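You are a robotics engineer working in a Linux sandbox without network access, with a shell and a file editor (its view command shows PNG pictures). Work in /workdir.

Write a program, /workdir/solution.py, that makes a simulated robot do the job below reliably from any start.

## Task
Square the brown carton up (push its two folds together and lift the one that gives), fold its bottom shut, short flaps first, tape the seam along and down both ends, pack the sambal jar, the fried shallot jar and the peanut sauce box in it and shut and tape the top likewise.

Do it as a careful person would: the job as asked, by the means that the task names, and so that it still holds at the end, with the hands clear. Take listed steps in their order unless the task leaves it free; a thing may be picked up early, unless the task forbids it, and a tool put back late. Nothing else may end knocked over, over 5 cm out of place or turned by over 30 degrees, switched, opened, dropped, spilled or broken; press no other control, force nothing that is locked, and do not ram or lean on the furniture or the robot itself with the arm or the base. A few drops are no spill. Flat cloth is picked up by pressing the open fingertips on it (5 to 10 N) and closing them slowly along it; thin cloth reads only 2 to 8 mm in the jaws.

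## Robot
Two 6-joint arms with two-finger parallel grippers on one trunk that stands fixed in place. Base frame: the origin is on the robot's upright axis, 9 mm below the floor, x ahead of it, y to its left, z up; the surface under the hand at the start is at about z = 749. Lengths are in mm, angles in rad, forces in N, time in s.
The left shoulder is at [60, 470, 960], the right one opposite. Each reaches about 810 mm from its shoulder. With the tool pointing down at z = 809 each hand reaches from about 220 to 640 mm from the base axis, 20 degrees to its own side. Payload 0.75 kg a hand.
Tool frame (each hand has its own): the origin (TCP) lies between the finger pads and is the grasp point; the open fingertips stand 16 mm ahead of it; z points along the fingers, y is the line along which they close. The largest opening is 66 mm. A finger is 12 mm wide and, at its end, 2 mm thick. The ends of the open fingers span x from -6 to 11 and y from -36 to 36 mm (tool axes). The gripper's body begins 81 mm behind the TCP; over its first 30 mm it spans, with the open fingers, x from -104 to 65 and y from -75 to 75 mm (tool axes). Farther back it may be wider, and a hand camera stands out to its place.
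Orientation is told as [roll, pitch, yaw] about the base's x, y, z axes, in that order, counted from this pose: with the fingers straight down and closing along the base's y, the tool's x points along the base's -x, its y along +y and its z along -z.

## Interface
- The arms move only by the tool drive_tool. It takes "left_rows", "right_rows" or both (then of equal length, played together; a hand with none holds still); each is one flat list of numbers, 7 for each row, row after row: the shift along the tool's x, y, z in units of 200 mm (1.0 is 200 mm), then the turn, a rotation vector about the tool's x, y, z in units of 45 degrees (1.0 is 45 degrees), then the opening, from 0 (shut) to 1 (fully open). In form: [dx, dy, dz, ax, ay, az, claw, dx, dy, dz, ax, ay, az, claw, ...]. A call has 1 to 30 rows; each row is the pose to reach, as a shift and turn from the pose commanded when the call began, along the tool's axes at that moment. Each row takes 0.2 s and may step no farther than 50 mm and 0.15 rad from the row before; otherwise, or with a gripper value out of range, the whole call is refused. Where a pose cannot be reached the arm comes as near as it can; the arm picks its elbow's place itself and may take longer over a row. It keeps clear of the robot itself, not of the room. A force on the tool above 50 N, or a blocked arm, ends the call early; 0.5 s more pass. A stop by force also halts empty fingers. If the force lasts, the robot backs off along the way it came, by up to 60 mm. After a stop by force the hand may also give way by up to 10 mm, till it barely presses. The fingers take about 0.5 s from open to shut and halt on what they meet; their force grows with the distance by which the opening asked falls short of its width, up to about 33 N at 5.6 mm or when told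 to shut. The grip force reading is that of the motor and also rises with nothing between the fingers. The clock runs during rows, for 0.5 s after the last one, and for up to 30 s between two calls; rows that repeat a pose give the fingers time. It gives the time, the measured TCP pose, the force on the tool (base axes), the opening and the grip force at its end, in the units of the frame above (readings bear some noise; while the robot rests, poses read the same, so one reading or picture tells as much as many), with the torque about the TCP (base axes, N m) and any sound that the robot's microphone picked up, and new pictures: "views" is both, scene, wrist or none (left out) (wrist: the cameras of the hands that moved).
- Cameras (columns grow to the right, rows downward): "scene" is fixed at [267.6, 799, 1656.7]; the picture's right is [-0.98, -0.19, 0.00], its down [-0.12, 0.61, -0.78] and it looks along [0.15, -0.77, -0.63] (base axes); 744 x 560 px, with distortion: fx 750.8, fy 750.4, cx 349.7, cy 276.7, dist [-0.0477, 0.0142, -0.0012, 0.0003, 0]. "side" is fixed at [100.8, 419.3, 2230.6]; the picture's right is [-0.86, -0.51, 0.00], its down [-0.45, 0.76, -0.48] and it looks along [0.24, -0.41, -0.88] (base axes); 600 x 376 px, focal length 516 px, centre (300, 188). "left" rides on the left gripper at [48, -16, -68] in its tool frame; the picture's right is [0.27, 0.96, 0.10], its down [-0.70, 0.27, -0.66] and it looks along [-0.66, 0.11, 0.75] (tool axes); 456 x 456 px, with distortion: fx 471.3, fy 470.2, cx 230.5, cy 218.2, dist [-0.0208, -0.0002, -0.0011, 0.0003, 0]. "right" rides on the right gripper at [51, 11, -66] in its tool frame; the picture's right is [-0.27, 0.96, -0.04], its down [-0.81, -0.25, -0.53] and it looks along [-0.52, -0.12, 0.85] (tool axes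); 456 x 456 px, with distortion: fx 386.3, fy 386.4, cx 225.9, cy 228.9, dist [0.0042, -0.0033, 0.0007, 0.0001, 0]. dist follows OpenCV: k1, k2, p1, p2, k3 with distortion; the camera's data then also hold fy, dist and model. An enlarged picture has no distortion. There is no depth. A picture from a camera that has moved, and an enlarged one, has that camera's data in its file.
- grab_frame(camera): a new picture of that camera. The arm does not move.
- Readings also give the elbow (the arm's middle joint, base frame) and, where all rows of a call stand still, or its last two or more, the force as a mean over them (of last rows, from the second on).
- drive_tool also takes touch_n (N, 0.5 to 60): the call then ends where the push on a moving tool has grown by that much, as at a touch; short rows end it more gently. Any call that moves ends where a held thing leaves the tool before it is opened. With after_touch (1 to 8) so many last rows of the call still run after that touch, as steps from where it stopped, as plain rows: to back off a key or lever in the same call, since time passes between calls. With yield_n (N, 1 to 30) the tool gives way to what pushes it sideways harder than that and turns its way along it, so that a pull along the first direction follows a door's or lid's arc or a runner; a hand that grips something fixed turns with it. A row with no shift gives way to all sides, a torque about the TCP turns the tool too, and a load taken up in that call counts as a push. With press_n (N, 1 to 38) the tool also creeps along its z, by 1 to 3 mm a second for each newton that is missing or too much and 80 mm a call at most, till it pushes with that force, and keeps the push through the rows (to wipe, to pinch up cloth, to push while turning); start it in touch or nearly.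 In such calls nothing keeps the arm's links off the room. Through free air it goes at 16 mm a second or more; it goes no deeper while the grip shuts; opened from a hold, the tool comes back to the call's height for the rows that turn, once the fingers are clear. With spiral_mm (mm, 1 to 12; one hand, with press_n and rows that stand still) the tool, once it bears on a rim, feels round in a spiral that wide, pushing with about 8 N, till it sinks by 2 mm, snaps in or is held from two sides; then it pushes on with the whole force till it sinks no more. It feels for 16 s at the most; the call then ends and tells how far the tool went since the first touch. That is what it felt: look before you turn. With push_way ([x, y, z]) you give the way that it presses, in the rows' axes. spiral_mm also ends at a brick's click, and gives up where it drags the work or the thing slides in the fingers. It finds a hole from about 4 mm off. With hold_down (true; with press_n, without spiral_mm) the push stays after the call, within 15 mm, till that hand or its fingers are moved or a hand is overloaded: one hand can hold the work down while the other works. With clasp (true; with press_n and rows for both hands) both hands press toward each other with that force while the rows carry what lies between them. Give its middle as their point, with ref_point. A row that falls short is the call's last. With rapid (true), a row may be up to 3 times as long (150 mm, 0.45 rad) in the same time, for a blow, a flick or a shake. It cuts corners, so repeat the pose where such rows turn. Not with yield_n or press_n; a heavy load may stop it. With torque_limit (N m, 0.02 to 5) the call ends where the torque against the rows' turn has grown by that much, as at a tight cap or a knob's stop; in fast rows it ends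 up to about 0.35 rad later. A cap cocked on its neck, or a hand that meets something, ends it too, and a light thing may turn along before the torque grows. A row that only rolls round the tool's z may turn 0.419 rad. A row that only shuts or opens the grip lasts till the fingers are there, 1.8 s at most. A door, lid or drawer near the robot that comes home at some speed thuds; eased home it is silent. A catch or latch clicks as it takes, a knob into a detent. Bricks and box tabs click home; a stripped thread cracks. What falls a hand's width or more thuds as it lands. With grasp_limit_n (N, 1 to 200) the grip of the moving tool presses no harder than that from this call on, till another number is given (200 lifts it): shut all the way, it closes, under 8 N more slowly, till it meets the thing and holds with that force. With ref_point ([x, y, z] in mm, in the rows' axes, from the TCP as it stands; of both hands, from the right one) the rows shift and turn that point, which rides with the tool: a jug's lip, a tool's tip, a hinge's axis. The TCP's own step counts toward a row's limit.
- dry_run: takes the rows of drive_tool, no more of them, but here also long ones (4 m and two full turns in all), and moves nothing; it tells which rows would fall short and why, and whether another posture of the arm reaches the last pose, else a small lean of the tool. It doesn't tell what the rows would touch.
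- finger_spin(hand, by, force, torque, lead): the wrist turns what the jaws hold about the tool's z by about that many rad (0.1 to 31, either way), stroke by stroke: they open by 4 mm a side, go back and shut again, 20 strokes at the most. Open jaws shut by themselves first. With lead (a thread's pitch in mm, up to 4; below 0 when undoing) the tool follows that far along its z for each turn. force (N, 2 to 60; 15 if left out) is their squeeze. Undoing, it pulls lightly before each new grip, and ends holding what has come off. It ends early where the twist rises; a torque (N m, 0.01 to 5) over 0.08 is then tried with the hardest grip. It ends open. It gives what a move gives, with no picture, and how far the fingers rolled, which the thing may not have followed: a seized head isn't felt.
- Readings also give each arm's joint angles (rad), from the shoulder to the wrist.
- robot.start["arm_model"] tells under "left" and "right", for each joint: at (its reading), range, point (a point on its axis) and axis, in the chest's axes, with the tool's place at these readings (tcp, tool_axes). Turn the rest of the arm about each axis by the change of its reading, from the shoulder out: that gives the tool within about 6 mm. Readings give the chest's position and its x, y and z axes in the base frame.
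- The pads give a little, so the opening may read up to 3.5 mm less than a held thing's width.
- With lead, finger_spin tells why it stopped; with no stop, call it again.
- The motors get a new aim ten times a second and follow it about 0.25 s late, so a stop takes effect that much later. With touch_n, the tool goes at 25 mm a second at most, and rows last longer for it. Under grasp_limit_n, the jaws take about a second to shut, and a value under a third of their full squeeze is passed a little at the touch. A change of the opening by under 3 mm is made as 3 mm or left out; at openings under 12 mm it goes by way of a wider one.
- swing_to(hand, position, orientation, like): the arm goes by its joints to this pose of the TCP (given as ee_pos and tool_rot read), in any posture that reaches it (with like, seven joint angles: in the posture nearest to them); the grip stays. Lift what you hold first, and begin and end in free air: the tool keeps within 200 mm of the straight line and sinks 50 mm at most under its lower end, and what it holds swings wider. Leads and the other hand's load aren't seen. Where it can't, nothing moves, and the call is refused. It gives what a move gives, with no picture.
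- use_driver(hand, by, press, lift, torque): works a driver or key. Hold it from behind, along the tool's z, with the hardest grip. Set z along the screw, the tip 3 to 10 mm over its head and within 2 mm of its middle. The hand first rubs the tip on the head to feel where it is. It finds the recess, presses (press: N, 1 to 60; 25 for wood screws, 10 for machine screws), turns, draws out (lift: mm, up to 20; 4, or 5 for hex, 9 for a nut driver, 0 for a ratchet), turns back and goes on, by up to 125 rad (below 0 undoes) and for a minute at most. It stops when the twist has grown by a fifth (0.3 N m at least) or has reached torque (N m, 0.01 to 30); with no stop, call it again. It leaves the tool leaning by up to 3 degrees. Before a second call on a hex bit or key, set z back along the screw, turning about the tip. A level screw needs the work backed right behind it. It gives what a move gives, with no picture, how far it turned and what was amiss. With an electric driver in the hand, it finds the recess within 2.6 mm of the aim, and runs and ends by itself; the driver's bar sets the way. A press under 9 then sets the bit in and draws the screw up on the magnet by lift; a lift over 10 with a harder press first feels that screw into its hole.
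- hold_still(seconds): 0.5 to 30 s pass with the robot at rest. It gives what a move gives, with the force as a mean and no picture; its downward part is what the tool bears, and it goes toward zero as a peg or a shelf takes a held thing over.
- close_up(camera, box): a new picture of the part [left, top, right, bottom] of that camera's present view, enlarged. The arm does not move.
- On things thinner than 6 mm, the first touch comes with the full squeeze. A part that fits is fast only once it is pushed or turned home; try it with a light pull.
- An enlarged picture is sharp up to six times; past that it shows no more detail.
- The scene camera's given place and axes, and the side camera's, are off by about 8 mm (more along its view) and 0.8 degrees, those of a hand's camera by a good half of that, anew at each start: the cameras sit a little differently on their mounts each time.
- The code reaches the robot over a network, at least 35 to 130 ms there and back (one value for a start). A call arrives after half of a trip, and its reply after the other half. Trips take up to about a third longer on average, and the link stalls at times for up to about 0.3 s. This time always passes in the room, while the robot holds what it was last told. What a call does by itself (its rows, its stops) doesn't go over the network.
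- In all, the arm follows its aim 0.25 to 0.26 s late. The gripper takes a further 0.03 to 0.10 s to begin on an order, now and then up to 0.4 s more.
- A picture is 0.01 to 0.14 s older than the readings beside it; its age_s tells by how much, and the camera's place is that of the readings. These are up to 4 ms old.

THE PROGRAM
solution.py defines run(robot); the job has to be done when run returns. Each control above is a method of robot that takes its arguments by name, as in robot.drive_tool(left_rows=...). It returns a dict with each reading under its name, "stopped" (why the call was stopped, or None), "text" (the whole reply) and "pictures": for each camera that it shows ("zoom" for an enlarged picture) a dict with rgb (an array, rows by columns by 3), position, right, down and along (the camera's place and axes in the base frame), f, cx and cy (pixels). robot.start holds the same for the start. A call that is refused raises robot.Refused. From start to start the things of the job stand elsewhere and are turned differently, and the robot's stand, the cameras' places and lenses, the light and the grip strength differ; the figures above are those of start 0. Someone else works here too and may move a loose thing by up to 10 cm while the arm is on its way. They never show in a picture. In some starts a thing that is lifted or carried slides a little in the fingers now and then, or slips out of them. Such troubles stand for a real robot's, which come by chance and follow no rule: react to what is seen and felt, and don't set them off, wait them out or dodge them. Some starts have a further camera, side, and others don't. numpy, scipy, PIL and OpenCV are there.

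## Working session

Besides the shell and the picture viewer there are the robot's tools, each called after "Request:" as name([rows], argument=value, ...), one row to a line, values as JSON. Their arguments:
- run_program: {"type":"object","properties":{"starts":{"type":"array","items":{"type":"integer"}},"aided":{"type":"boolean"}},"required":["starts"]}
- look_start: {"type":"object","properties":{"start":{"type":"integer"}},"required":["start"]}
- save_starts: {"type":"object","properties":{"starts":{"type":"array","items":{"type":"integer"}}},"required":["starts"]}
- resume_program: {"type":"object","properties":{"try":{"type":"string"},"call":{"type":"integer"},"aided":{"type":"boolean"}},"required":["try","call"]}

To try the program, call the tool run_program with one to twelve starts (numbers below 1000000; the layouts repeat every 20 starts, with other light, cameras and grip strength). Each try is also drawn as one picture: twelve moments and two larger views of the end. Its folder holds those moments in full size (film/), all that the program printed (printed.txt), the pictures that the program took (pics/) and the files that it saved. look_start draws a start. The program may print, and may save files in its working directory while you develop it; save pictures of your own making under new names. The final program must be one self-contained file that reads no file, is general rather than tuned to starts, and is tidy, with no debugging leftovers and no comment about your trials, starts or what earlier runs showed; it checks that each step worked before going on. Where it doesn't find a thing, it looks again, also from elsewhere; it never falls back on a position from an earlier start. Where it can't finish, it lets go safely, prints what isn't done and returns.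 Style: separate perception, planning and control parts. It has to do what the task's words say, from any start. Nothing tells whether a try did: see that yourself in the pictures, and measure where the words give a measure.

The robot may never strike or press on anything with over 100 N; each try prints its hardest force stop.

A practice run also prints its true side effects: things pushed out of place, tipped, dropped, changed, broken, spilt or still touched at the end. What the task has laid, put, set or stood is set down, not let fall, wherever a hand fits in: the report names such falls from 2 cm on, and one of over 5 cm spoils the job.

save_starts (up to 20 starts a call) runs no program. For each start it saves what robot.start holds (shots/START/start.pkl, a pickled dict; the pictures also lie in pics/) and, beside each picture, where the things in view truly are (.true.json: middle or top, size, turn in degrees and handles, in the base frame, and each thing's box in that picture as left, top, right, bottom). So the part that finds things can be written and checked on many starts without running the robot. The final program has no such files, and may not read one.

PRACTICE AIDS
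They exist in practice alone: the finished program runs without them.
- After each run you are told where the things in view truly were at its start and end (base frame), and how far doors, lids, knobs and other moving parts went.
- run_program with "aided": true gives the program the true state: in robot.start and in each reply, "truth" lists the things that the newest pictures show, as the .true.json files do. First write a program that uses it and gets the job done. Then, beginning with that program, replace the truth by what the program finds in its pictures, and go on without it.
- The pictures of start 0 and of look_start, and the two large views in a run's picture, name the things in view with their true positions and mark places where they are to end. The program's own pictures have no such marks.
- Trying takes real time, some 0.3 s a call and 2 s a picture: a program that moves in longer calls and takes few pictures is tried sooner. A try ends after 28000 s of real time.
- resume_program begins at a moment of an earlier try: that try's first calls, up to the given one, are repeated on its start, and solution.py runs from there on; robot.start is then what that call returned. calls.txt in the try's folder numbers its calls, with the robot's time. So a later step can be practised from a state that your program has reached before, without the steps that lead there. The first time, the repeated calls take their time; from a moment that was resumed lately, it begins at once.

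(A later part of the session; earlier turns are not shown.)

```bash
cd /workdir && cat src/a_geometry.py src/b_kinematics.py src/c_control.py
```

```text
import collections
import contextlib
import copy
import functools
import itertools
from dataclasses import dataclass, field, replace

import cv2
import numpy as np
from scipy.spatial.transform import Rotation

# ======================================================================================
# Geometry. Lengths are in mm, angles in rad, poses are 4 x 4 matrices in the base frame.
# ======================================================================================

X, Y, UP = np.eye(3)
HANDS = ("left", "right")
OTHER = {"left": "right", "right": "left"}
rad, deg = np.radians, np.degrees


class Trouble(Exception):
    """A step cannot be planned or did not work."""


def require(condition, complaint):
    if not condition:
        raise Trouble(complaint)


def vec(*values):
    return np.array(values, float)


def norm(v):
    return np.linalg.norm(v, axis=-1)


def unit(v):
    v = np.asarray(v, float)
    return v / np.maximum(norm(v), 1e-12)[..., None]


def wrap(angle, period=2 * np.pi):
    return (angle + period / 2) % period - period / 2


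def heading(v):
    return np.arctan2(v[1], v[0])


def along(yaw):
    return vec(np.cos(yaw), np.sin(yaw), 0)


def level(v):
    return np.asarray(v, float) * [1, 1, 0]


def expm(rotvec):
    return cv2.Rodrigues(np.asarray(rotvec, float))[0]


def logm(R):
    return Rotation.from_matrix(R).as_rotvec()


def frame(R=np.eye(3), p=(0, 0, 0)):
    T = np.eye(4)
    T[:3, :3], T[:3, 3] = R, p
    return T


def shift(*p):
    return frame(p=np.ravel(p))


def spin(axis, angle):
    """Turn about coordinate axis 0, 1 or 2; an array of angles gives an array of poses."""
    T = np.zeros(np.shape(angle) + (4, 4))
    i, j = (axis + 1) % 3, (axis + 2) % 3
    T[..., axis, axis] = T[..., 3, 3] = 1
    T[..., i, i] = T[..., j, j] = np.cos(angle)
    T[..., j, i] = np.sin(angle)
    T[..., i, j] = -T[..., j, i]
    return T


def planar(x, y, z, yaw):
    return shift(x, y, z) @ spin(2, yaw)


def nudge(v):
    """Pose from three shifts and a rotation vector."""
    return frame(expm(v[3:6]), v[:3])


def about(point, rotvec):
    R = expm(rotvec)
    return frame(R, point - R @ point)


def inv(T):
    return frame(T[:3, :3].T, -T[:3, :3].T @ T[:3, 3])


def apply(T, points):
    return np.asarray(points, float) @ T[:3, :3].T + T[:3, 3]


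def gap(A, B):
    """Distance and angle between two poses."""
    cos = (np.einsum("...ij,...ij", A[..., :3, :3], B[..., :3, :3]) - 1) / 2
    return norm(A[..., :3, 3] - B[..., :3, 3]), np.arccos(np.clip(cos, -1, 1))


def close_to(A, B, distance, degrees):
    return bool(np.less(gap(A, B), (distance, rad(degrees))).all())


def blend(A, B, t):
    R = A[:3, :3] @ expm(t * logm(A[:3, :3].T @ B[:3, :3]))
    return frame(R, (1 - t) * A[:3, 3] + t * B[:3, 3])


def aim(z, x=None, y=None):
    """Axes with this z, and with x or y as near as can be to the direction given."""
    z = unit(z)
    x = unit(np.cross(y, z) if x is None else x - z * (x @ z))
    return np.c_[x, np.cross(z, x), z]


def lean(toward, angle):
    """The direction straight down, swung by an angle toward a level direction."""
    return unit(level(toward)) * np.sin(angle) - UP * np.cos(angle)


CORNERS = np.array(list(itertools.product((-1., 1.), repeat=3)))


@dataclass
class Box:
    pose: np.ndarray
    half: np.ndarray

    @classmethod
    def spanning(cls, low, high, pose=np.eye(4)):
        low, high = np.asarray(low, float), np.asarray(high, float)
        return cls(pose @ shift((low + high) / 2), np.abs(high - low) / 2)

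    def corners(self):
        return apply(self.pose, CORNERS * self.half)

    def distance(self, points):
        out = np.abs((points - self.pose[:3, 3]) @ self.pose[:3, :3]) - self.half
        return norm(np.maximum(out, 0)) + np.minimum(out.max(-1), 0)

    def hides(self, points, eye):
        start = (points - self.pose[:3, 3]) @ self.pose[:3, :3]
        way = (eye - points) @ self.pose[:3, :3] + 1e-9
        a, b = (-self.half - start) / way, (self.half - start) / way
        return np.maximum(np.minimum(a, b).max(-1), 0) < np.minimum(np.maximum(a, b).min(-1), 1)


def beads(a, b, count):
    """A row of spheres (x, y, z, radius) from one to another."""
    return np.linspace(a, b, count)


# ======================================================================================
# Kinematics
# ======================================================================================

TOOL_DOWN = np.diag([-1., 1., -1.])
FINGERTIP = 16.
OPENING = 66.


def tips_at(point, R):
    """Tool pose that puts the point between the fingertips at a place."""
    return frame(R, point - FINGERTIP * R[:, 2])


class Arm:
    """One arm's geometry: as its motors tell it, and as it truly is once calibrated."""

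    UPPER = vec(60, 0, 300)
    FORE, HAND = 300., 200.
    # Expected size of each error: joint zeros, base shift and turn, camera mount shift and
    # turn, link lengths, link skews.
    ERROR_SCALE = np.r_[.04, .012, .012, .08, .04, .06, 3, 3, 3, .008, .008, .004,
                        4, 4, 4, .008, .008, .001, 1, 1, .003, .003, .005, .003]
    # Lag of each joint behind its command in degrees: friction, its growth for each N m of
    # load, and the sag for each N m.
    FRICTION = rad([.28, .19, .44, .17, .14, .27])
    LOAD_FRICTION = rad([0, .072, 0, 0, 0, 0])
    SAG = rad([0, .155, .16, .61, .5, 3.])
    STIFFNESS = vec(56, 300, 260, 80, 60, 18)      # N m for each rad

    def __init__(self, hand, start):
        model = start["arm_model"][hand]
        self.hand = hand
        self.shoulder = vec(*start["chest position"]) + model["point"][1]
        self.sign = vec(-1, 1, 1, -1, 1, -1) if hand == "left" else np.ones(6)
        self.low, self.high = np.delete(model["range"], 2, 0).T
        self.camera_place = apply(inv(self.read_pose(start)), start["pictures"][hand]["position"])
        self.set_error(np.zeros(len(self.ERROR_SCALE)))
        self.ideal = self.fixed

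    def set_error(self, e):
        self.error = e
        self.mount = nudge(e[12:18])
        self.fixed = [shift(self.shoulder) @ nudge(e[6:12]),
                      spin(0, e[20]),
                      shift(self.UPPER + e[18] * UP) @ spin(0, e[21]) @ spin(1, -np.pi / 2),
                      spin(2, e[22]) @ shift(self.FORE + e[19], 0, 0),
                      spin(2, e[23]),
                      shift(self.HAND, 0, 0) @ spin(1, np.pi / 2)]

    def read_pose(self, reading):
        R = Rotation.from_euler("xyz", reading[self.hand + "_tool_rot"]).as_matrix()
        return frame(R @ TOOL_DOWN, reading[self.hand + "_ee_pos"])

    def read_joints(self, reading):
        return self.ideal_joints(self.read_pose(reading), np.delete(reading[self.hand + "_joint angles"], 2) * self.sign)

    def ideal_joints(self, read_pose, rough):
        """Joint readings refined by the pose reading, which bears less noise."""
        fine = self._joints(shift(-self.shoulder) @ read_pose, rough)
        return fine if fine is not None and np.abs(fine - rough).max() < .012 else rough

    def links(self, q, ideal=False):
        """Frames of the six links, the tool's last, for one set of joint readings or many."""
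        q = np.asarray(q) + (0 if ideal else self.error[:6])
        T, frames = np.eye(4), []
        for i, (fixed, axis) in enumerate(zip(self.ideal if ideal else self.fixed, (2, 1, 1, 0, 1, 2))):
            T = T @ fixed @ spin(axis, q[..., i])
            frames.append(T)
        return frames

    def tool(self, q, ideal=False):
        return self.links(q, ideal)[-1]

    def _joints(self, T, near):
        wrist = T[:3, 3] - self.HAND * T[:3, 2]
        out, upper = np.hypot(*wrist[:2]), norm(self.UPPER)
        cos = (wrist @ wrist - upper ** 2 - self.FORE ** 2) / (2 * upper * self.FORE)
        if abs(cos) > 1:
            return None
        bend, crank = np.arccos(cos), np.arctan2(self.UPPER[0], self.UPPER[2])
        slope = np.arctan2(out, wrist[2]) - np.arctan2(self.FORE * np.sin(bend), upper + self.FORE * cos)
        M = (spin(2, heading(wrist)) @ spin(1, slope + bend - np.pi / 2))[:3, :3].T @ T[:3, :3]
        q = vec(heading(wrist), slope - crank, bend + crank, np.arctan2(M[1, 2], -M[2, 2]),
                np.arccos(np.clip(M[0, 2], -1, 1)), np.arctan2(M[0, 1], -M[0, 0]))
        if near is None:
            return q
        return near + min(wrap(q - near), wrap(self.flipped(q) - near), key=lambda d: np.abs(d).sum())

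    def joints(self, T, near=None):
        """Joint readings at which the tool truly has this pose, or None."""
        zero, wish, base = self.error[:6], T, inv(self.fixed[0])
        for _ in range(2):
            q = self._joints(base @ wish, None if near is None else near + zero)
            if q is None:
                return None
            near = q - zero
            wish = T @ inv(self.tool(near)) @ wish
        return near if self.leeway(near) > 0 else None

    def postures(self, T):
        """The joint readings for a pose with the wrist bent either way, as far as they can be reached."""
        q = self._joints(inv(self.fixed[0]) @ T, None)
        if q is None:
            return []
        found = (self.joints(T, wrap(near - self.error[:6])) for near in (q, self.flipped(q)))
        return [q for q in found if q is not None]

    @staticmethod
    def flipped(q):
        return q * [1, 1, 1, 1, -1, 1] + [0, 0, 0, np.pi, 0, np.pi]

    def leeway(self, q):
        """How far (rad) a posture is from the joints' ends, a stretched arm and a straight wrist."""
        ends = np.minimum(q - self.low, self.high - q).min(-1) - .02
        return np.minimum(ends, np.minimum(q[..., 2] - .36, np.abs(q[..., 4]) - .1))

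    def unfolded(self, q):
        """Whether the hand stays well away from its own arm's base and upper arm."""
        frames = self.links(q)
        hand = frames[5][..., :3, 3] - 60 * frames[5][..., :3, 2]
        column = [self.shoulder - 90 * UP, self.shoulder, (self.shoulder + frames[2][..., :3, 3]) / 2]
        return np.min([norm(hand - point) for point in column], 0) > 175

    def follow(self, q, poses, step=8.):
        """Joint path from a posture along straight lines through these poses, or None."""
        path, here = [q], self.tool(q)
        for there in poses:
            distance, angle = gap(here, there)
            count = int(max(distance, angle * 150) / step) + 1
            for i in range(1, count + 1):
                q = self.joints(blend(here, there, i / count), path[-1])
                if q is None or np.abs(q - path[-1]).max() > .2 + step / 40:
                    return None
                path.append(q)
            here = there

    def levers(self, q, point):
        """How far (m) a point of the tool goes along the base's axes for each rad of each joint."""
        frames = self.links(q)
        place = apply(frames[5], point)
        return np.array([np.cross(T[:3, axis], place - T[:3, 3]) for T, axis in zip(frames, (2, 1, 1, 0, 1, 2))]) / 1000

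    def weight_torque(self, q, load=(0., (0, 0, 0))):
        """Torque (N m) that the arm's weight and a load (kg, place on the tool) put on each joint."""
        frames = self.links(q)
        parts = [(1, .8, .65 * self.UPPER), (2, .8, (self.FORE / 2, 0, 0)), (5, .85, (0, 0, -110)), (5, *load)]
        torque = np.zeros(6)
        for link, mass, place in parts:
            place = apply(frames[link], place)
            for i, axis in enumerate((2, 1, 1, 0, 1, 2)[:link + 1]):
                lever, pivot = place - frames[i][:3, 3], frames[i][:3, axis]
                torque[i] += 9.81e-3 * mass * (lever[0] * pivot[1] - lever[1] * pivot[0])
        return torque

    def parts(self, opening):
        """The arm's convex parts, each as its link and its spheres."""
        parts = [(1, beads((0, 0, 0, 55), (0, 0, 300, 40), 7)),
                 (2, beads((-30, 0, 0, 55), (50, 0, 0, 52), 3)),
                 (2, beads((80, 0, 0, 32), (300, 0, 0, 30), 9)),
                 (4, beads((25, 0, 5, 28), (60, 0, 12, 31), 3)),
                 (5, beads((-12, 0, -140, 30), (-12, 0, -115, 30), 2)),
                 (5, np.r_[beads((-50, 0, -125, 14), (-62, 0, -125, 14), 2),
                           *[beads((-78, y, -122, 19), (-98, y, -113, 18), 2) for y in (-11, 11)]]),
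                 (5, np.r_[*[beads((x, -64, -86, 14), (x, 64, -86, 14), 11) for x in (-8, 8)]]),
                 (5, beads((22, 0, -88, 10), (*(self.camera_place + [3, 0, -11]), 15), 3))]
        for side in (-1, 1):
            y = side * opening / 2
            parts.append((5, np.r_[*[np.r_[beads((4 * e, y + 1.5 * side, 14, 2), (13 * e, y + 14 * side, -36, 9), 9),
                                           beads((18 * e, y + 16 * side, -50, 10), (10 * e, y + 16 * side, -66, 10), 2)]
                                     for e in (-1, 1)]]))
        return parts

    def spheres(self, q, opening, held=None):
        """Centres (for each posture) and radii of spheres that cover the arm and what it holds."""
        frames = self.links(np.atleast_2d(q))
        parts = self.parts(opening) + ([] if held is None else [(5, held)])
        centres = [s[:, :3] @ frames[link][:, :3, :3].transpose(0, 2, 1) + frames[link][:, None, :3, 3]
                   for link, s in parts]
        return np.concatenate(centres, 1), np.concatenate([s[:, 3] for _, s in parts])


# ======================================================================================
# Control
# ======================================================================================

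class Stopped(Trouble):
    """The robot ended a move by itself."""


@dataclass
class Drive:
    """What one arm has been told."""
    goal: np.ndarray                 # the joint readings wished for
    sent: np.ndarray                 # the pose last commanded
    claw: float = 1.
    way: np.ndarray = field(default_factory=lambda: np.zeros(6))     # each joint's last direction
    trim: np.ndarray = field(default_factory=lambda: np.zeros(6))    # learned from its lag
    push: np.ndarray = field(default_factory=lambda: np.zeros(3))    # force, in N
    point: tuple = (0, 0, FINGERTIP)                                 # where on the tool it acts
    load: tuple = (0., (0, 0, 0))
    held: np.ndarray = None          # spheres that cover what it holds, in the tool's frame
    width: float = 0.                # of what it holds


class Rig:
    """Drives both arms along joint paths, making up for their friction and sag."""

    ROW_TIME, MAX_ROWS = .2, 30

    def __init__(self, robot):
        self.robot = robot
        self.reading, self.sounds = robot.start, ""
        self.arms = {h: Arm(h, robot.start) for h in HANDS}
        self.drives = {h: Drive(self.joints(h), self.arms[h].read_pose(self.reading), self.opening(h) / OPENING)
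                       for h in HANDS}

    def joints(self, hand):
        return self.arms[hand].read_joints(self.reading)

    def tool(self, hand):
        return self.arms[hand].tool(self.joints(hand))

    def tips(self, hand):
        return apply(self.tool(hand), FINGERTIP * UP)

    def goal(self, hand):
        return self.arms[hand].tool(self.drives[hand].goal)

    def lag(self, hand):
        """How far the tool is from where it is wished."""
        return self.tips(hand) - apply(self.goal(hand), FINGERTIP * UP)

    def opening(self, hand):
        return float(np.clip(self.reading[hand + "_opening"], 0, OPENING))

    def wait(self, seconds):
        self.reading = self.robot.hold_still(seconds=seconds)

    def _command(self, hand, q):
        """The pose to command so that the joints come to read q."""
        arm, drive = self.arms[hand], self.drives[hand]
        step = q - drive.goal
        drive.way = np.clip(drive.way + step / .002, -1, 1)
        drive.trim = drive.trim * np.exp(-np.abs(step).max() / .6)
        drive.goal = q
        torque = arm.weight_torque(q, drive.load)
        ahead = drive.way * (arm.FRICTION + arm.LOAD_FRICTION * np.abs(torque)) - arm.SAG * torque + drive.trim
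        if drive.push.any():
            ahead += arm.levers(q, drive.point) @ drive.push / arm.STIFFNESS
        return arm.tool(np.clip(q + ahead, arm.low + .003, arm.high - .003), ideal=True)

    def _send(self, rows, **options):
        """Play rows of (pose, claw) for each hand, splitting steps and calls that are too long."""
        played = {h: [(self.drives[h].sent, None)] for h in rows}
        for row in zip(*rows.values()):
            last = [played[h][-1][0] for h in rows]
            parts = 1 + int(max(max(np.divide(gap(a, b), (48, .145))) for a, (b, _) in zip(last, row)))
            for hand, a, (b, claw) in zip(rows, last, row):
                played[hand] += [(blend(a, b, (i + 1) / parts), claw) for i in range(parts)]
        count = len(next(iter(played.values()))) - 1
        for chunk in np.array_split(np.arange(1, count + 1), -(-count // self.MAX_ROWS)):
            arguments = {}
            for hand in rows:
                back, flat = inv(self.drives[hand].sent), []
                for pose, claw in (played[hand][i] for i in chunk):
                    step = back @ pose
                    flat += [*(step[:3, 3] / 200), *(logm(step[:3, :3]) / rad(45)), claw]
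                    self.drives[hand].sent, self.drives[hand].claw = pose, claw
                arguments[hand + "_rows"] = [float(v) for v in flat]
            self.reading = self.robot.drive_tool(**arguments, **options)
            self.sounds += str(self.reading.get("heard") or "")
            short = [line for line in self.reading["text"].splitlines() if "out of reach" in line]
            if self.reading["stopped"] or short:
                for hand in rows:
                    self.restart(hand, known=bool(self.reading["stopped"]))
                raise Stopped(self.reading["stopped"] or short[0])

    def restart(self, hand, known=False):
        """Go on from where an arm has come to rest; unless its commanded pose is known to be that, command it anew."""
        arm, drive = self.arms[hand], self.drives[hand]
        drive.goal, drive.sent = self.joints(hand), arm.read_pose(self.reading)
        drive.way, drive.trim, drive.push = np.zeros(6), np.zeros(6), np.zeros(3)
        if not known:
            self.swing(hand, drive.goal)

    def swing(self, hand, q):
        """Take an arm by its joints to a posture close by; tells whether the robot did."""
        drive = self.drives[hand]
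        before, pose = drive.goal, self._command(hand, q)
        try:
            self.reading = self.robot.swing_to(
                hand=hand, position=pose[:3, 3].tolist(), like=np.insert(q * self.arms[hand].sign, 2, 0).tolist(),
                orientation=Rotation.from_matrix(pose[:3, :3] @ TOOL_DOWN).as_euler("xyz").tolist())
        except self.robot.Refused:
            drive.goal = before
            return False
        drive.sent = pose
        if self.reading["stopped"]:
            self.restart(hand, known=True)
            raise Stopped(self.reading["stopped"])
        return True

    def traverse(self, hand, path, speed):
        """Follow a joint path through free air. Rows cannot take the wrist through straight, so there it swings."""
        bent = np.flatnonzero(np.abs(path[:, 4]) > .16)
        bent = np.unique(np.r_[0, bent, len(path) - 1])
        first = 0
        for a, b in itertools.pairwise(bent):
            if b > a + 1 or path[a, 4] * path[b, 4] < 0:
                if a > first:
                    self.play({hand: path[first:a + 1]}, speed)
                first = b if self.swing(hand, path[b]) else a
        if first < len(path) - 1:
            self.play({hand: path[first:]}, speed)

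    def play(self, paths, speed=150., push=None, opening=None, **options):
        """Move along joint paths (of equal length if both hands move), starting and ending gently.

        On the way, the force with which a hand pushes changes to the one given for it in push,
        and the fingers go to the opening, if one is given.
        """
        effort = 0
        for hand, path in paths.items():
            poses = self.arms[hand].tool(path)
            distance, angle = gap(poses[:-1], poses[1:])
            turn = np.maximum(angle, .6 * np.abs(np.diff(path, axis=0)).max(1))
            effort = np.maximum(effort, np.maximum(distance / speed, turn / min(.65, speed / 180)))
        clock = np.r_[0, np.cumsum(effort + 1e-6)]
        forces = {h: (self.drives[h].push, (push or {}).get(h, self.drives[h].push)) for h in paths}
        count = int(np.ceil(max(clock[-1] / self.ROW_TIME, *(norm(b - a) / 4 for a, b in forces.values())))) + 2
        pace = np.minimum(np.minimum(np.arange(1, count + 1), np.arange(count, 0, -1)), 3)
        times = np.cumsum(pace) / pace.sum() * clock[-1]
        rows = {h: [] for h in paths}
        for hand, path in paths.items():
            samples = np.array([np.interp(times, clock, column) for column in np.transpose(path)]).T
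            drive = self.drives[hand]
            claws = np.interp(times, clock[[0, -1]], (drive.claw, drive.claw if opening is None else opening / OPENING))
            for q, drive.push, claw in zip(samples, np.linspace(*forces[hand], count + 1)[1:], claws):
                rows[hand].append((self._command(hand, q), claw))
        self._send(rows, **options)

    def lines(self, ways):
        """Joint paths of equal length that take each hand straight through its poses."""
        legs = {h: [self.drives[h].goal[None]] for h in ways}
        for poses in zip(*ways.values(), strict=True):
            found = [self.arms[h].follow(legs[h][-1][-1], [pose]) for h, pose in zip(ways, poses)]
            for hand, path in zip(ways, found):
                if path is None:
                    raise Trouble(f"a way of the {hand} hand is out of its reach")
            share = np.linspace(0, 1, max(map(len, found)))[1:]
            for hand, path in zip(ways, found):
                legs[hand].append(np.array([np.interp(share, np.linspace(0, 1, len(path)), c) for c in path.T]).T)
        return {h: np.concatenate(leg) for h, leg in legs.items()}

    def move(self, ways, speed=100., settle=False, **options):
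        """Take each hand straight to a pose, or through a list of poses."""
        self.play(self.lines({h: w if isinstance(w, list) else [w] for h, w in ways.items()}), speed, **options)
        if settle:
            self.settle(*ways)

    def move_by(self, hand, step, speed=100., **options):
        self.move({hand: shift(step) @ self.goal(hand)}, speed, **options)

    def press(self, forces):
        """Change the force with which hands push, where they are."""
        self.play({h: np.array([self.drives[h].goal] * 2) for h in forces}, push=forces)

    def settle(self, *hands, within=1.2):
        """In free air, work off what the joints still lag."""
        for _ in range(4):
            rows = {}
            for hand in hands:
                drive = self.drives[hand]
                distance, angle = gap(self.tool(hand), self.goal(hand))
                if max(distance, 150 * angle) > within:
                    lag = drive.goal - self.joints(hand)
                    off = np.abs(lag) > .0012
                    drive.trim = np.clip(drive.trim + .85 * lag * off, -.05, .05)
                    drive.way = np.where(off, np.sign(lag), drive.way)
                    rows[hand] = [(self._command(hand, drive.goal), drive.claw)] * 2
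            if not rows:
                return
            self._send(rows)

    def relax(self, *hands):
        self.press({hand: np.zeros(3) for hand in hands})

    def _fingers(self, hand, opening, force, rows):
        self._send({hand: [(self.drives[hand].sent, opening / OPENING)] * rows}, grasp_limit_n=force)

    def open(self, hand, opening):
        if abs(opening - self.drives[hand].claw * OPENING) > 1:
            self._fingers(hand, opening, 200, 4)

    def grip(self, hand, force=200):
        """Shut the fingers with at most a force; gives the width of what they hold."""
        self._fingers(hand, 0, force, 8)
        return self.opening(hand)

    def take(self, hand, spheres, mass, balance, point):
        """From now on a hand bears a thing: its spheres, mass, centre of mass and the point at which it pushes."""
        drive, back = self.drives[hand], inv(self.goal(hand))
        drive.held = np.c_[apply(back, spheres[:, :3]), spheres[:, 3]]
        drive.load, drive.point, drive.width = (mass, apply(back, balance)), apply(back, point), self.opening(hand)

    def holds(self, hand):
        return self.drives[hand].held is not None and self.opening(hand) > self.drives[hand].width - 8

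    def release(self, hand, opening):
        drive = self.drives[hand]
        drive.held, drive.load, drive.point = None, Drive.load, Drive.point
        self.relax(hand)
        self.open(hand, opening)
```

```bash
cd /workdir && cat src/f_model.py src/h_plan.py
```

```text
# ======================================================================================
# Models of the things
# ======================================================================================

SIDES = (X, Y, -X, -Y)                       # outward from a carton's walls; even ones are short
END = {"left": -1, "right": 1}               # the end of the carton at which each hand works
FAR, NEAR = 1, 3                             # its long sides, as it stands before the robot
UPPER, LOWER = 0, 1
JARS, BOX = ("sambal jar", "fried shallot jar"), "peanut sauce box"      # the jar with the redder lid first


@dataclass
class Carton:
    """The carton as a tube. Its frame lies in its middle, with x along its length and z along the tube.

    flaps holds how far each flap is folded in, at the +z end and at the -z end; skew is how
    far the short walls lean toward +x from the wall at -y.
    """
    pose: np.ndarray
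    flaps: np.ndarray = field(default_factory=lambda: np.zeros((2, 4)))
    skew: float = 0.

    BOARD, FLAP = 3.6, 71.2
    HALF = vec(101.8, 71.8, 0)               # to the middle of the board
    HINGE = (44.2, 48.)                      # along z, for short and long flaps
    SPAN = (67.2, 97.3)                      # half of their widths
    OUTER = vec(103.6, 73.6, 50.)            # half of its size when shut
    RIM = HINGE[1] + FLAP

    @classmethod
    def lying(cls, base, skew):
        """The tube on a long wall, given a level frame on the table under that wall's middle."""
        return cls(base @ shift(cls.OUTER[1] * UP) @ spin(0, np.pi / 2), skew=skew)

    def base(self, table):
        return planar(*self.pose[:2, 3], table, heading(self.pose[:, 0]))

    def standing(self):
        return self.pose[2, 2] > .7

    def folded(self):
        """Whether the upper short flaps lie under the long ones, which spring half open till they are taped."""
        return (self.flaps[UPPER] > rad([65, 30, 65, 30])).all()

    def shut(self, end):
        return self.flaps[end].min() > rad(80)

    def turned_over(self):
        """The same carton with its frame's z toward its other end."""
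        return Carton(self.pose @ spin(0, np.pi), self.flaps[::-1, [0, 3, 2, 1]])

    def wall(self, side):
        """Frame in the middle of a wall, with x outward and z along the tube."""
        shear = np.array([[1, np.sin(self.skew), 0], [0, np.cos(self.skew), 0], [0, 0, 1]])
        foot = -self.HALF * Y
        middle = foot + shear @ (SIDES[side] * self.HALF - foot)
        return self.pose @ planar(*middle, heading(SIDES[side]) - (0 if side % 2 else self.skew))

    def flap(self, side, angle=None, end=UPPER):
        """Frame in the middle of a flap's hinge, with x out of its outer face and z along the flap."""
        angle = self.flaps[end, side] if angle is None else angle
        return self.wall(side) @ spin(0, end * np.pi) @ shift(0, 0, self.HINGE[side % 2]) @ spin(1, -angle)

    def panels(self):
        """Its four walls and eight flaps."""
        half = self.BOARD / 2
        walls = [Box(self.wall(s), vec(half, self.HALF[1 - s % 2], self.HINGE[s % 2])) for s in range(4)]
        return walls + [Box.spanning((-half, -self.SPAN[s % 2], 0), (half, self.SPAN[s % 2], self.FLAP), self.flap(s, end=e))
                        for e in (UPPER, LOWER) for s in range(4)]

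    def bounds(self):
        corners = apply(inv(self.pose), np.concatenate([panel.corners() for panel in self.panels()]))
        return Box.spanning(corners.min(0), corners.max(0), self.pose)


@dataclass
class Good:
    """A jar or box to be packed. Its frame lies under its middle, with x along a box's long side."""
    name: str
    pose: np.ndarray
    size: np.ndarray
    round: bool

    LID = .85                        # of a jar's width

    def box(self):
        return Box(self.pose @ shift(self.size[2] / 2 * UP), self.size / 2)

    def spheres(self):
        radius = self.size[1] / 2 + 5
        ends = vec(0, 0, self.size[2] / 2 - 20) if self.round else vec(self.size[0] / 2 - 20, 0, 0)
        return np.c_[apply(self.box().pose, [-ends, ends]), [radius, radius]]


@dataclass
class Gun:
    """The tape gun. As it lies on its side, its frame is under its middle, with x from handle to head."""
    pose: np.ndarray

    ROLLER, ROLLER_RADIUS = vec(141.5, -49.5, 29), 12.
    ROLL, ROLL_RADIUS = vec(36, 9.5, 0), 54.
    TAPE = 48.                       # its width
    MASS, BALANCE = .4, vec(25, 0, 29)
    GRASP = tips_at(vec(-38, -18, 22), TOOL_DOWN)

    def boxes(self):
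        spans = [((-18, -45, 0), (90, 64, 56)), ((80, -62, 0), (154, -10, 58)), ((-153, -30, 0), (-18, -6, 46))]
        return [Box.spanning(*span, self.pose) for span in spans]

    def spheres(self):
        spheres = np.r_[[(*(self.ROLL + 32 * along(a) + 29 * UP), 30) for a in np.arange(8) * np.pi / 4],
                        *[beads((135, -42, z, 20), (105, -28, z, 22), 2) for z in (14, 44)],
                        beads((-140, -18, 29, 20), (-30, -18, 29, 20), 6)]
        return np.c_[apply(self.pose, spheres[:, :3]), spheres[:, 3]]


def inside(corner, points):
    """How far points lie inside the table's edges that meet in its near left corner."""
    return (apply(inv(corner), points)[..., :2] * [1, -1]).min(-1)


@dataclass
class Scene:
    """What is known of the table and the things on it."""
    table: float
    fixtures: list                   # boxes round what is to be left alone
    carton: Carton = None
    gun: Gun = None
    goods: dict = field(default_factory=dict)
    packed: list = field(default_factory=list)
    corner: np.ndarray = None        # frame in the table's near left corner
    gun_home: np.ndarray = None      # where the gun lay when it was first taken
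    in_hand: str = None

    def loose_goods(self):
        return [good for name, good in self.goods.items() if name not in self.packed]

    def boxes(self, *but):
        but = (*but, self.in_hand)
        things = {name: [good.box()] for name, good in self.goods.items()}
        things["table"] = [Box.spanning((150, -1200, 0), (1500, 900, self.table))]
        things["carton"] = self.carton.panels() if self.carton else []
        things["gun"] = self.gun.boxes() if self.gun else []
        return self.fixtures + [box for name, boxes in things.items() if name not in but for box in boxes]

# ======================================================================================
# Planning: where things go
# ======================================================================================

# Places (x, y, heading) for the carton at which both arms reach all that a step needs.
SQUARING, FOLDING, TAPING = (420, -45, rad(-85)), (420, 15, rad(-88)), (420, -55, rad(-64))
GUN_AT_EASE = (430, -590, rad(20))
REST = {hand: frame(TOOL_DOWN, (300, -640 * END[hand], 1060)) for hand in HANDS}


def station(place, z):
    return planar(*place[:2], z, place[2])


def work_zone(table):
    """Boxes round what the carton and the hands sweep low over the table."""
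    spans = [(SQUARING, (-245, -125, 0), (250, 125, 200)), (SQUARING, (0, -35, 0), (385, 35, 200)),
             (FOLDING, (-165, -140, 0), (165, 125, 200)), (FOLDING, (-232, -78, 55), (232, 78, 200)),
             (FOLDING, (-230, -35, 0), (230, 35, 200)), (FOLDING, (-365, -32, 62), (365, 32, 200)),
             (TAPING, (-125, -90, 0), (125, 90, 200)), (TAPING, (-285, -30, 0), (285, 30, 200))]
    return [Box.spanning(low, high, station(place, table)) for place, low, high in spans]


def room_round(box, boxes):
    """How far a box is from some others."""
    grid = np.meshgrid(*[np.linspace(-h, h, int(h / 12) + 2) for h in box.half])
    points = apply(box.pose, np.stack(grid, -1).reshape(-1, 3))
    return min(other.distance(points).min() for other in boxes)


def spots(scene, good, boxes, xs, ys):
    """Poses on the bare table for a good, each with the room that it has there."""
    boxes = boxes + scene.boxes("table", good.name)
    for x, y, yaw in itertools.product(xs, ys, (0,) if good.round else (0, np.pi / 2)):
        there = replace(good, pose=planar(x, y, scene.table, yaw))
        spheres = there.spheres()
        to_edge = (inside(scene.corner, spheres[:, :3]) - spheres[:, 3]).min()
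        if to_edge > 0:
            yield min(to_edge + 5, room_round(there.box(), boxes)), there


def plan_parking(scene, arm):
    """The goods that have to be moved, at places out of the work zone where an arm reaches them straight from above."""
    zone, options = work_zone(scene.table), []
    for good in scene.loose_goods():
        found = [(min(room_round(good.box(), zone) + 10, 40), good)]
        found += [(min(room, 30) - norm(there.pose[:3, 3] - good.pose[:3, 3]) / 200, there)
                  for room, there in spots(scene, good, zone, range(280, 620, 16), range(120, 480, 16))]
        found = [(room, there) for room, there in found
                 if abs(norm(level(there.pose[:3, 3] - arm.shoulder)) - 410) < 140 + 12 * (there is good)]
        options.append(sorted(found, key=lambda option: -option[0])[:160])
    require(all(options), "there is no room to set the goods aside")
    rooms = list(np.ix_(*[[room for room, _ in found] for found in options]))
    spheres = [np.array([there.spheres() for _, there in found]) for found in options]
    for i, j in itertools.combinations(range(len(options)), 2):
        a, b = spheres[i][:, None, :, None], spheres[j][None, :, None]
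        between = (norm(a[..., :2] - b[..., :2]) - a[..., 3] - b[..., 3]).min((2, 3))
        between -= 0 if options[i][0][1].round and options[j][0][1].round else 15
        rooms.append(np.minimum(between, 32).reshape(np.broadcast_shapes(rooms[i].shape, rooms[j].shape)))
    moves = sum(np.ix_(*[[float(there is not scene.goods[there.name]) for _, there in found] for found in options]))
    worth = -5 * np.log(sum(np.exp(-room / 5) for room in rooms)) - 4 * moves
    places = [found[k][1] for found, k in zip(options, np.unravel_index(worth.argmax(), worth.shape))]
    return sorted((there for there in places if there is not scene.goods[there.name]),
                  key=lambda there: (not there.round, norm(scene.goods[there.name].pose[:3, 3] - arm.shoulder)))


def handover_spots(scene, good):
    """The best places between both arms for a good that only one of them reaches."""
    found = sorted(spots(scene, good, [], range(330, 540, 24), range(-60, 130, 24)),
                   key=lambda spot: norm(spot[1].pose[:2, 3] - (400, 20)) / 10 - min(spot[0], 40))
    return [there for room, there in found[:6] if room > 5]


def plan_gun_aside(scene):
    """The nearest pose toward the right arm's side at which the gun is out of the work zone."""
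    poses = [blend(scene.gun.pose, station(GUN_AT_EASE, scene.table), t) for t in (0, .4, .6, .8, 1)]
    zone = work_zone(scene.table)
    return max(poses, key=lambda pose: min(15, *(room_round(box, zone) for box in Gun(pose).boxes())))


def plan_drag(scene):
    """Poses of the flat carton's middle on its way to where it is squared up, turning it where there is room.

    It turns with the fingertips only while it slides, so a short way is drawn out into loops.
    """
    start, goal = scene.carton.base(scene.table), station(SQUARING, scene.table)
    middle, boxes = shift(BLANK.OFFSET * X), scene.boxes("table", "carton")
    distance, angle = gap(start @ middle, goal @ middle)
    loops = max(0, int(np.ceil((400 * angle - distance) / 110)))

    def way(lateness):
        return [frame(blend(start, goal, t ** lateness)[:3, :3],
                      blend(start @ middle, goal @ middle, t)[:3, 3] + 18 * (along(np.pi * (2 * loops * t + .5)) - Y))
                for t in np.linspace(0, 1, 9 + 8 * loops)]

    def room(poses):
        return sum(min(20, room_round(Box(pose, vec(*BLANK.HALF, 10)), boxes)) for pose in poses)

    return max(map(way, (1, 3, .5)), key=room)


# ======================================================================================
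# Planning: how the hands take hold and move
# ======================================================================================

@dataclass
class Reach:
    """Tool poses for one hand, how well its arm goes through them, and its posture at the first."""
    rating: float
    posture: np.ndarray
    poses: list


def best_reach(space, ways, room=20.):
    return max((Reach(*space.rate(poses, room), poses) for poses in ways), key=lambda reach: reach.rating)


def grasp_of(good, yaw, tilt):
    """Tool pose round a good's top, with the fingers swung by a tilt toward a direction of its frame."""
    depth = (14 if good.round else 19) * (1 - tilt / 6)
    return good.pose @ spin(2, yaw) @ tips_at(vec(5 * np.sin(tilt), 0, good.size[2] - depth), aim(lean(X, tilt), y=Y))


def plan_grasp(space, good, tilt, look=True):
    """The way down to a good: from high above it, perhaps by a pose to look from, by just above it, to round it."""
    outward = heading(good.pose[:3, 3] - space.arm.shoulder) - heading(good.pose[:, 0])
    yaws = outward + rad([0, 30, -30, 60, -60, 90, -90, 135, -135]) if good.round else wrap(vec(0, np.pi) - outward) + outward
    grasps = [grasp_of(good, yaw, tilt) for yaw in sorted(yaws, key=lambda yaw: abs(yaw - outward))]
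    ways = [[shift(z * UP) @ grasp for z in (110, 42, 0)] for grasp in grasps]
    return best_reach(space, [[above, *[hover @ shift(20 * X)] * look, hover, grasp] for above, hover, grasp in ways], 15)


@dataclass
class Carry:
    """The ways of a hand down to a good and to a new place for it, and the good as it is to stand there."""
    hand: str
    pick: Reach
    put: Reach
    there: Good

    @property
    def rating(self):
        return min(self.pick.rating, self.put.rating)


def plan_carry(space, good, there):
    plans = {tilt: Carry(space.arm.hand, plan_grasp(space, good, tilt), plan_grasp(space, there, tilt, look=False), there)
             for tilt in rad([0, 20, 40, 55])}
    return plans[max(plans, key=lambda tilt: plans[tilt].rating * (1 - tilt / 2))]


def plan_pull(scene, spaces, good):
    """A hand, its reach and the outcome for drawing a far box nearer under the fingertips; lengthwise, so that it does not tip."""
    plans, top = [], apply(good.pose, good.size[2] * UP)
    for step in (along(angle) for angle in rad(np.arange(105, 256, 15))):
        places = [replace(good, pose=shift(distance * step) @ good.pose) for distance in (35, 70, 110)]
        room = min(room_round(place.box(), scene.boxes("table", good.name)) for place in places)
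        for (hand, space), tilt in itertools.product(spaces.items(), rad([35, 48, 60])):
            R = aim(lean(top - space.arm.shoulder, tilt), x=-UP)
            touch = tips_at(top - 6 * R[:, 0], R)
            reach = best_reach(space, [[shift(50 * UP) @ touch, touch, shift(110 * step) @ touch]], 15)
            worth = min(reach.rating, .4, room / 30) * (abs(step @ good.pose[:3, 0]) - step[0])
            plans.append((worth, hand, reach, places[-1]))
    return max(plans, key=lambda plan: plan[0])[1:]


def plan_packing(space, carton, good, slot):
    """How the left hand carries a good into the carton.

    The box stands across the middle (slot 0), a jar at each end (slots -1 and 1). The hand's
    wide parts stay over the side whose flap is bent open.
    """
    inner = Carton.HALF[0] - Carton.BOARD / 2
    place = (slot * (inner - max(good.size[0] / 2, 28) - 5), -18) if slot else (0, -12)
    floor = 2 * Carton.BOARD - Carton.OUTER[2]
    there = replace(good, pose=carton.pose @ planar(*place, floor, heading(slot * X if slot else -Y)))
    plans = []
    for tilt in rad([15, 22, 30] if slot > 0 else [0]):
        grasp, inward = grasp_of(there, 0, tilt), -(slot or 1) * carton.pose[:3, 0]
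        way = [shift(z * UP + d * inward) @ grasp for z, d in ((188, 22 if slot else 55), (90, 22), (55, 0), (0, 0))]
        plans.append(Carry("left", plan_grasp(space, good, tilt), best_reach(space, [way], 4), there))
    return max(plans, key=lambda plan: plan.rating)


def stop_pose(base, tilt, height=0.):
    """The left hand with its fingertips' edges at the flat carton's left fold."""
    R = aim(lean(X, tilt), x=-X)
    return base @ tips_at(vec(-114, 0, height) - 6 * R[:, 0], R)


def scoop_pose(base, place, height, toward):
    """The right hand, pointing in a direction, with its outer fingertip at a place along the flat carton."""
    R = aim(toward, x=-Y)
    return base @ tips_at(vec(place, 0, height) + OPENING / 2 * R[:, 1], R)


def turning_path(start, goal, roll, lift):
    """Poses of the carton from one to another, lifted and rolled about its length by an angle on the way."""
    top = max(start[2, 3], goal[2, 3]) + lift
    raised = [shift((top - pose[2, 3]) * UP) @ pose for pose in (start, goal @ spin(0, -roll))]
    shares = np.linspace(0, 1, 3 + int(abs(roll) / .3))
    return [start, *[blend(*raised, t) @ spin(0, t * roll) for t in shares], goal]


def clasp_poses(hand, path, line, offset):
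    """Tool poses that bring the open fingertips to a short wall of the carton, keep them there along its path, and leave.

    The fingertips lie along a line, at an offset from the wall's middle (both in the carton's
    frame). The hand rocks about that line, so that at either end it comes from a little above,
    or else from its own arm's side. From farther above it would slip.
    """
    inward = -END[hand] * X

    def rock(pose):
        toward = heading(pose[:3, :3] @ inward)
        aside = np.clip(wrap(END[hand] * rad(75) - toward), -.2, .2)
        wish = pose[:3, :3].T @ lean(along(toward + aside), rad(81))
        return np.arctan2(np.cross(inward, wish) @ line, inward @ wish)

    rocks = np.linspace(rock(path[0]), rock(path[-1]), len(path) - 2)
    poses = [pose @ tips_at(offset - (Carton.OUTER[0] + 6 * abs(np.sin(r))) * inward, expm(r * line) @ aim(inward, y=line))
             for pose, r in zip(path, [rocks[0], *rocks, rocks[-1]])]
    come, leave = (END[hand] * pose[:3, 0] for pose in (path[0], path[-1]))
    return [shift(22 * come + 10 * UP) @ poses[0], *poses, shift(12 * leave) @ poses[-1], shift(35 * leave + 50 * UP) @ poses[-1]]


def plan_clasp(spaces, start, goal, rolls, lift, line, offset):
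    """Each hand's reach for carrying the carton between both, with the best of some rolls."""
    plans = []
    for roll in rolls:
        path = turning_path(start, goal, roll, lift)
        plans.append({h: best_reach(spaces[h], [clasp_poses(h, path, way, offset) for way in (line, -line)], 8) for h in HANDS})
    return max(plans, key=lambda plan: min(reach.rating for reach in plan.values()))


def straddle_pose(carton, hand, place, roll, opening):
    """A hand with its lower fingertip over a short flap and its upper finger outside the far long flap.

    place is that fingertip's distance from the carton's middle and its height over the long flaps' hinges.
    """
    end, pitch = END[hand], rad(32)
    across = np.cos(roll) * Y + np.sin(roll) * vec(-end * np.sin(pitch), 0, np.cos(pitch))
    lower = vec(end * place[0], 28, Carton.HINGE[1] + place[1])
    return carton.pose @ tips_at(lower + across * (opening / 2 + 1), aim(lean(-end * X, np.pi / 2 - pitch), y=end * across))


def on_short_flap(angle, lever):
    """The place of a fingertip on a short flap's outer face."""
    return 100 - lever * np.sin(angle) + 5 * np.cos(angle), -3.8 + lever * np.cos(angle) + 5 * np.sin(angle)


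def flap_poses(carton, side, angles, point, R):
    """Tool poses (axes R in the carton's frame) with the fingertips at a point of a flap's frame as it turns."""
    return [tips_at(apply(carton.flap(side, angle), point), carton.pose[:3, :3] @ R) for angle in angles]


def astride_pose(carton, height):
    """The left hand with one fingertip on each long flap."""
    return carton.pose @ tips_at(vec(-55, 0, 53.6 + height), aim(lean(X, rad(30)), x=-X))


def steadying_pose(carton, height):
    """The left hand on the shut carton's far edge, beside the gun's way."""
    return carton.pose @ tips_at(vec(-70, 58 + height / 2, 53.6 + height),
                                 aim(lean(along(rad(-50)), rad(60)), x=-UP)) @ spin(2, rad(270))


def taping_pose(carton, place, height, pitch):
    """Tool pose that hangs the gun over the seam, with its roller's axis at a place along the carton and a height."""
    R = np.c_[-UP, X, -Y] @ spin(2, -pitch)[:3, :3]
    return carton.pose @ frame(R, vec(place, 0, height) - R @ Gun.ROLLER)


def gun_lift(gun, table, ease):
    """Poses of the gun from lying to hanging from its handle.

    Lifted flat it would tip in the fingers, so it is first slid toward where the arm is at
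    ease, and stood up on its roll's rim.
    """
    spot = blend(gun.pose, station(GUN_AT_EASE, table), ease)

    def rolled(angle, height=2.):
        return shift(height * UP) @ spot @ about(Gun.ROLL + Gun.ROLL_RADIUS * Y, -rad(angle) * X)

    return [gun.pose, *map(rolled, (0, 20, 40, 60)), rolled(80, 60), rolled(90, 170) @ about(Gun.GRASP[:3, 3], rad(60) * UP)]


def plan_gun_lift(space, gun, table):
    """The way down to the gun and on with it until it hangs."""
    reaches = []
    for ease in (0, .35, .7, 1):
        poses = [pose @ Gun.GRASP for pose in gun_lift(gun, table, ease)]
        reaches.append(best_reach(space, [[shift(70 * UP) @ poses[0], *poses]], 15))
    return max(reaches, key=lambda reach: min(reach.rating, .6))
```

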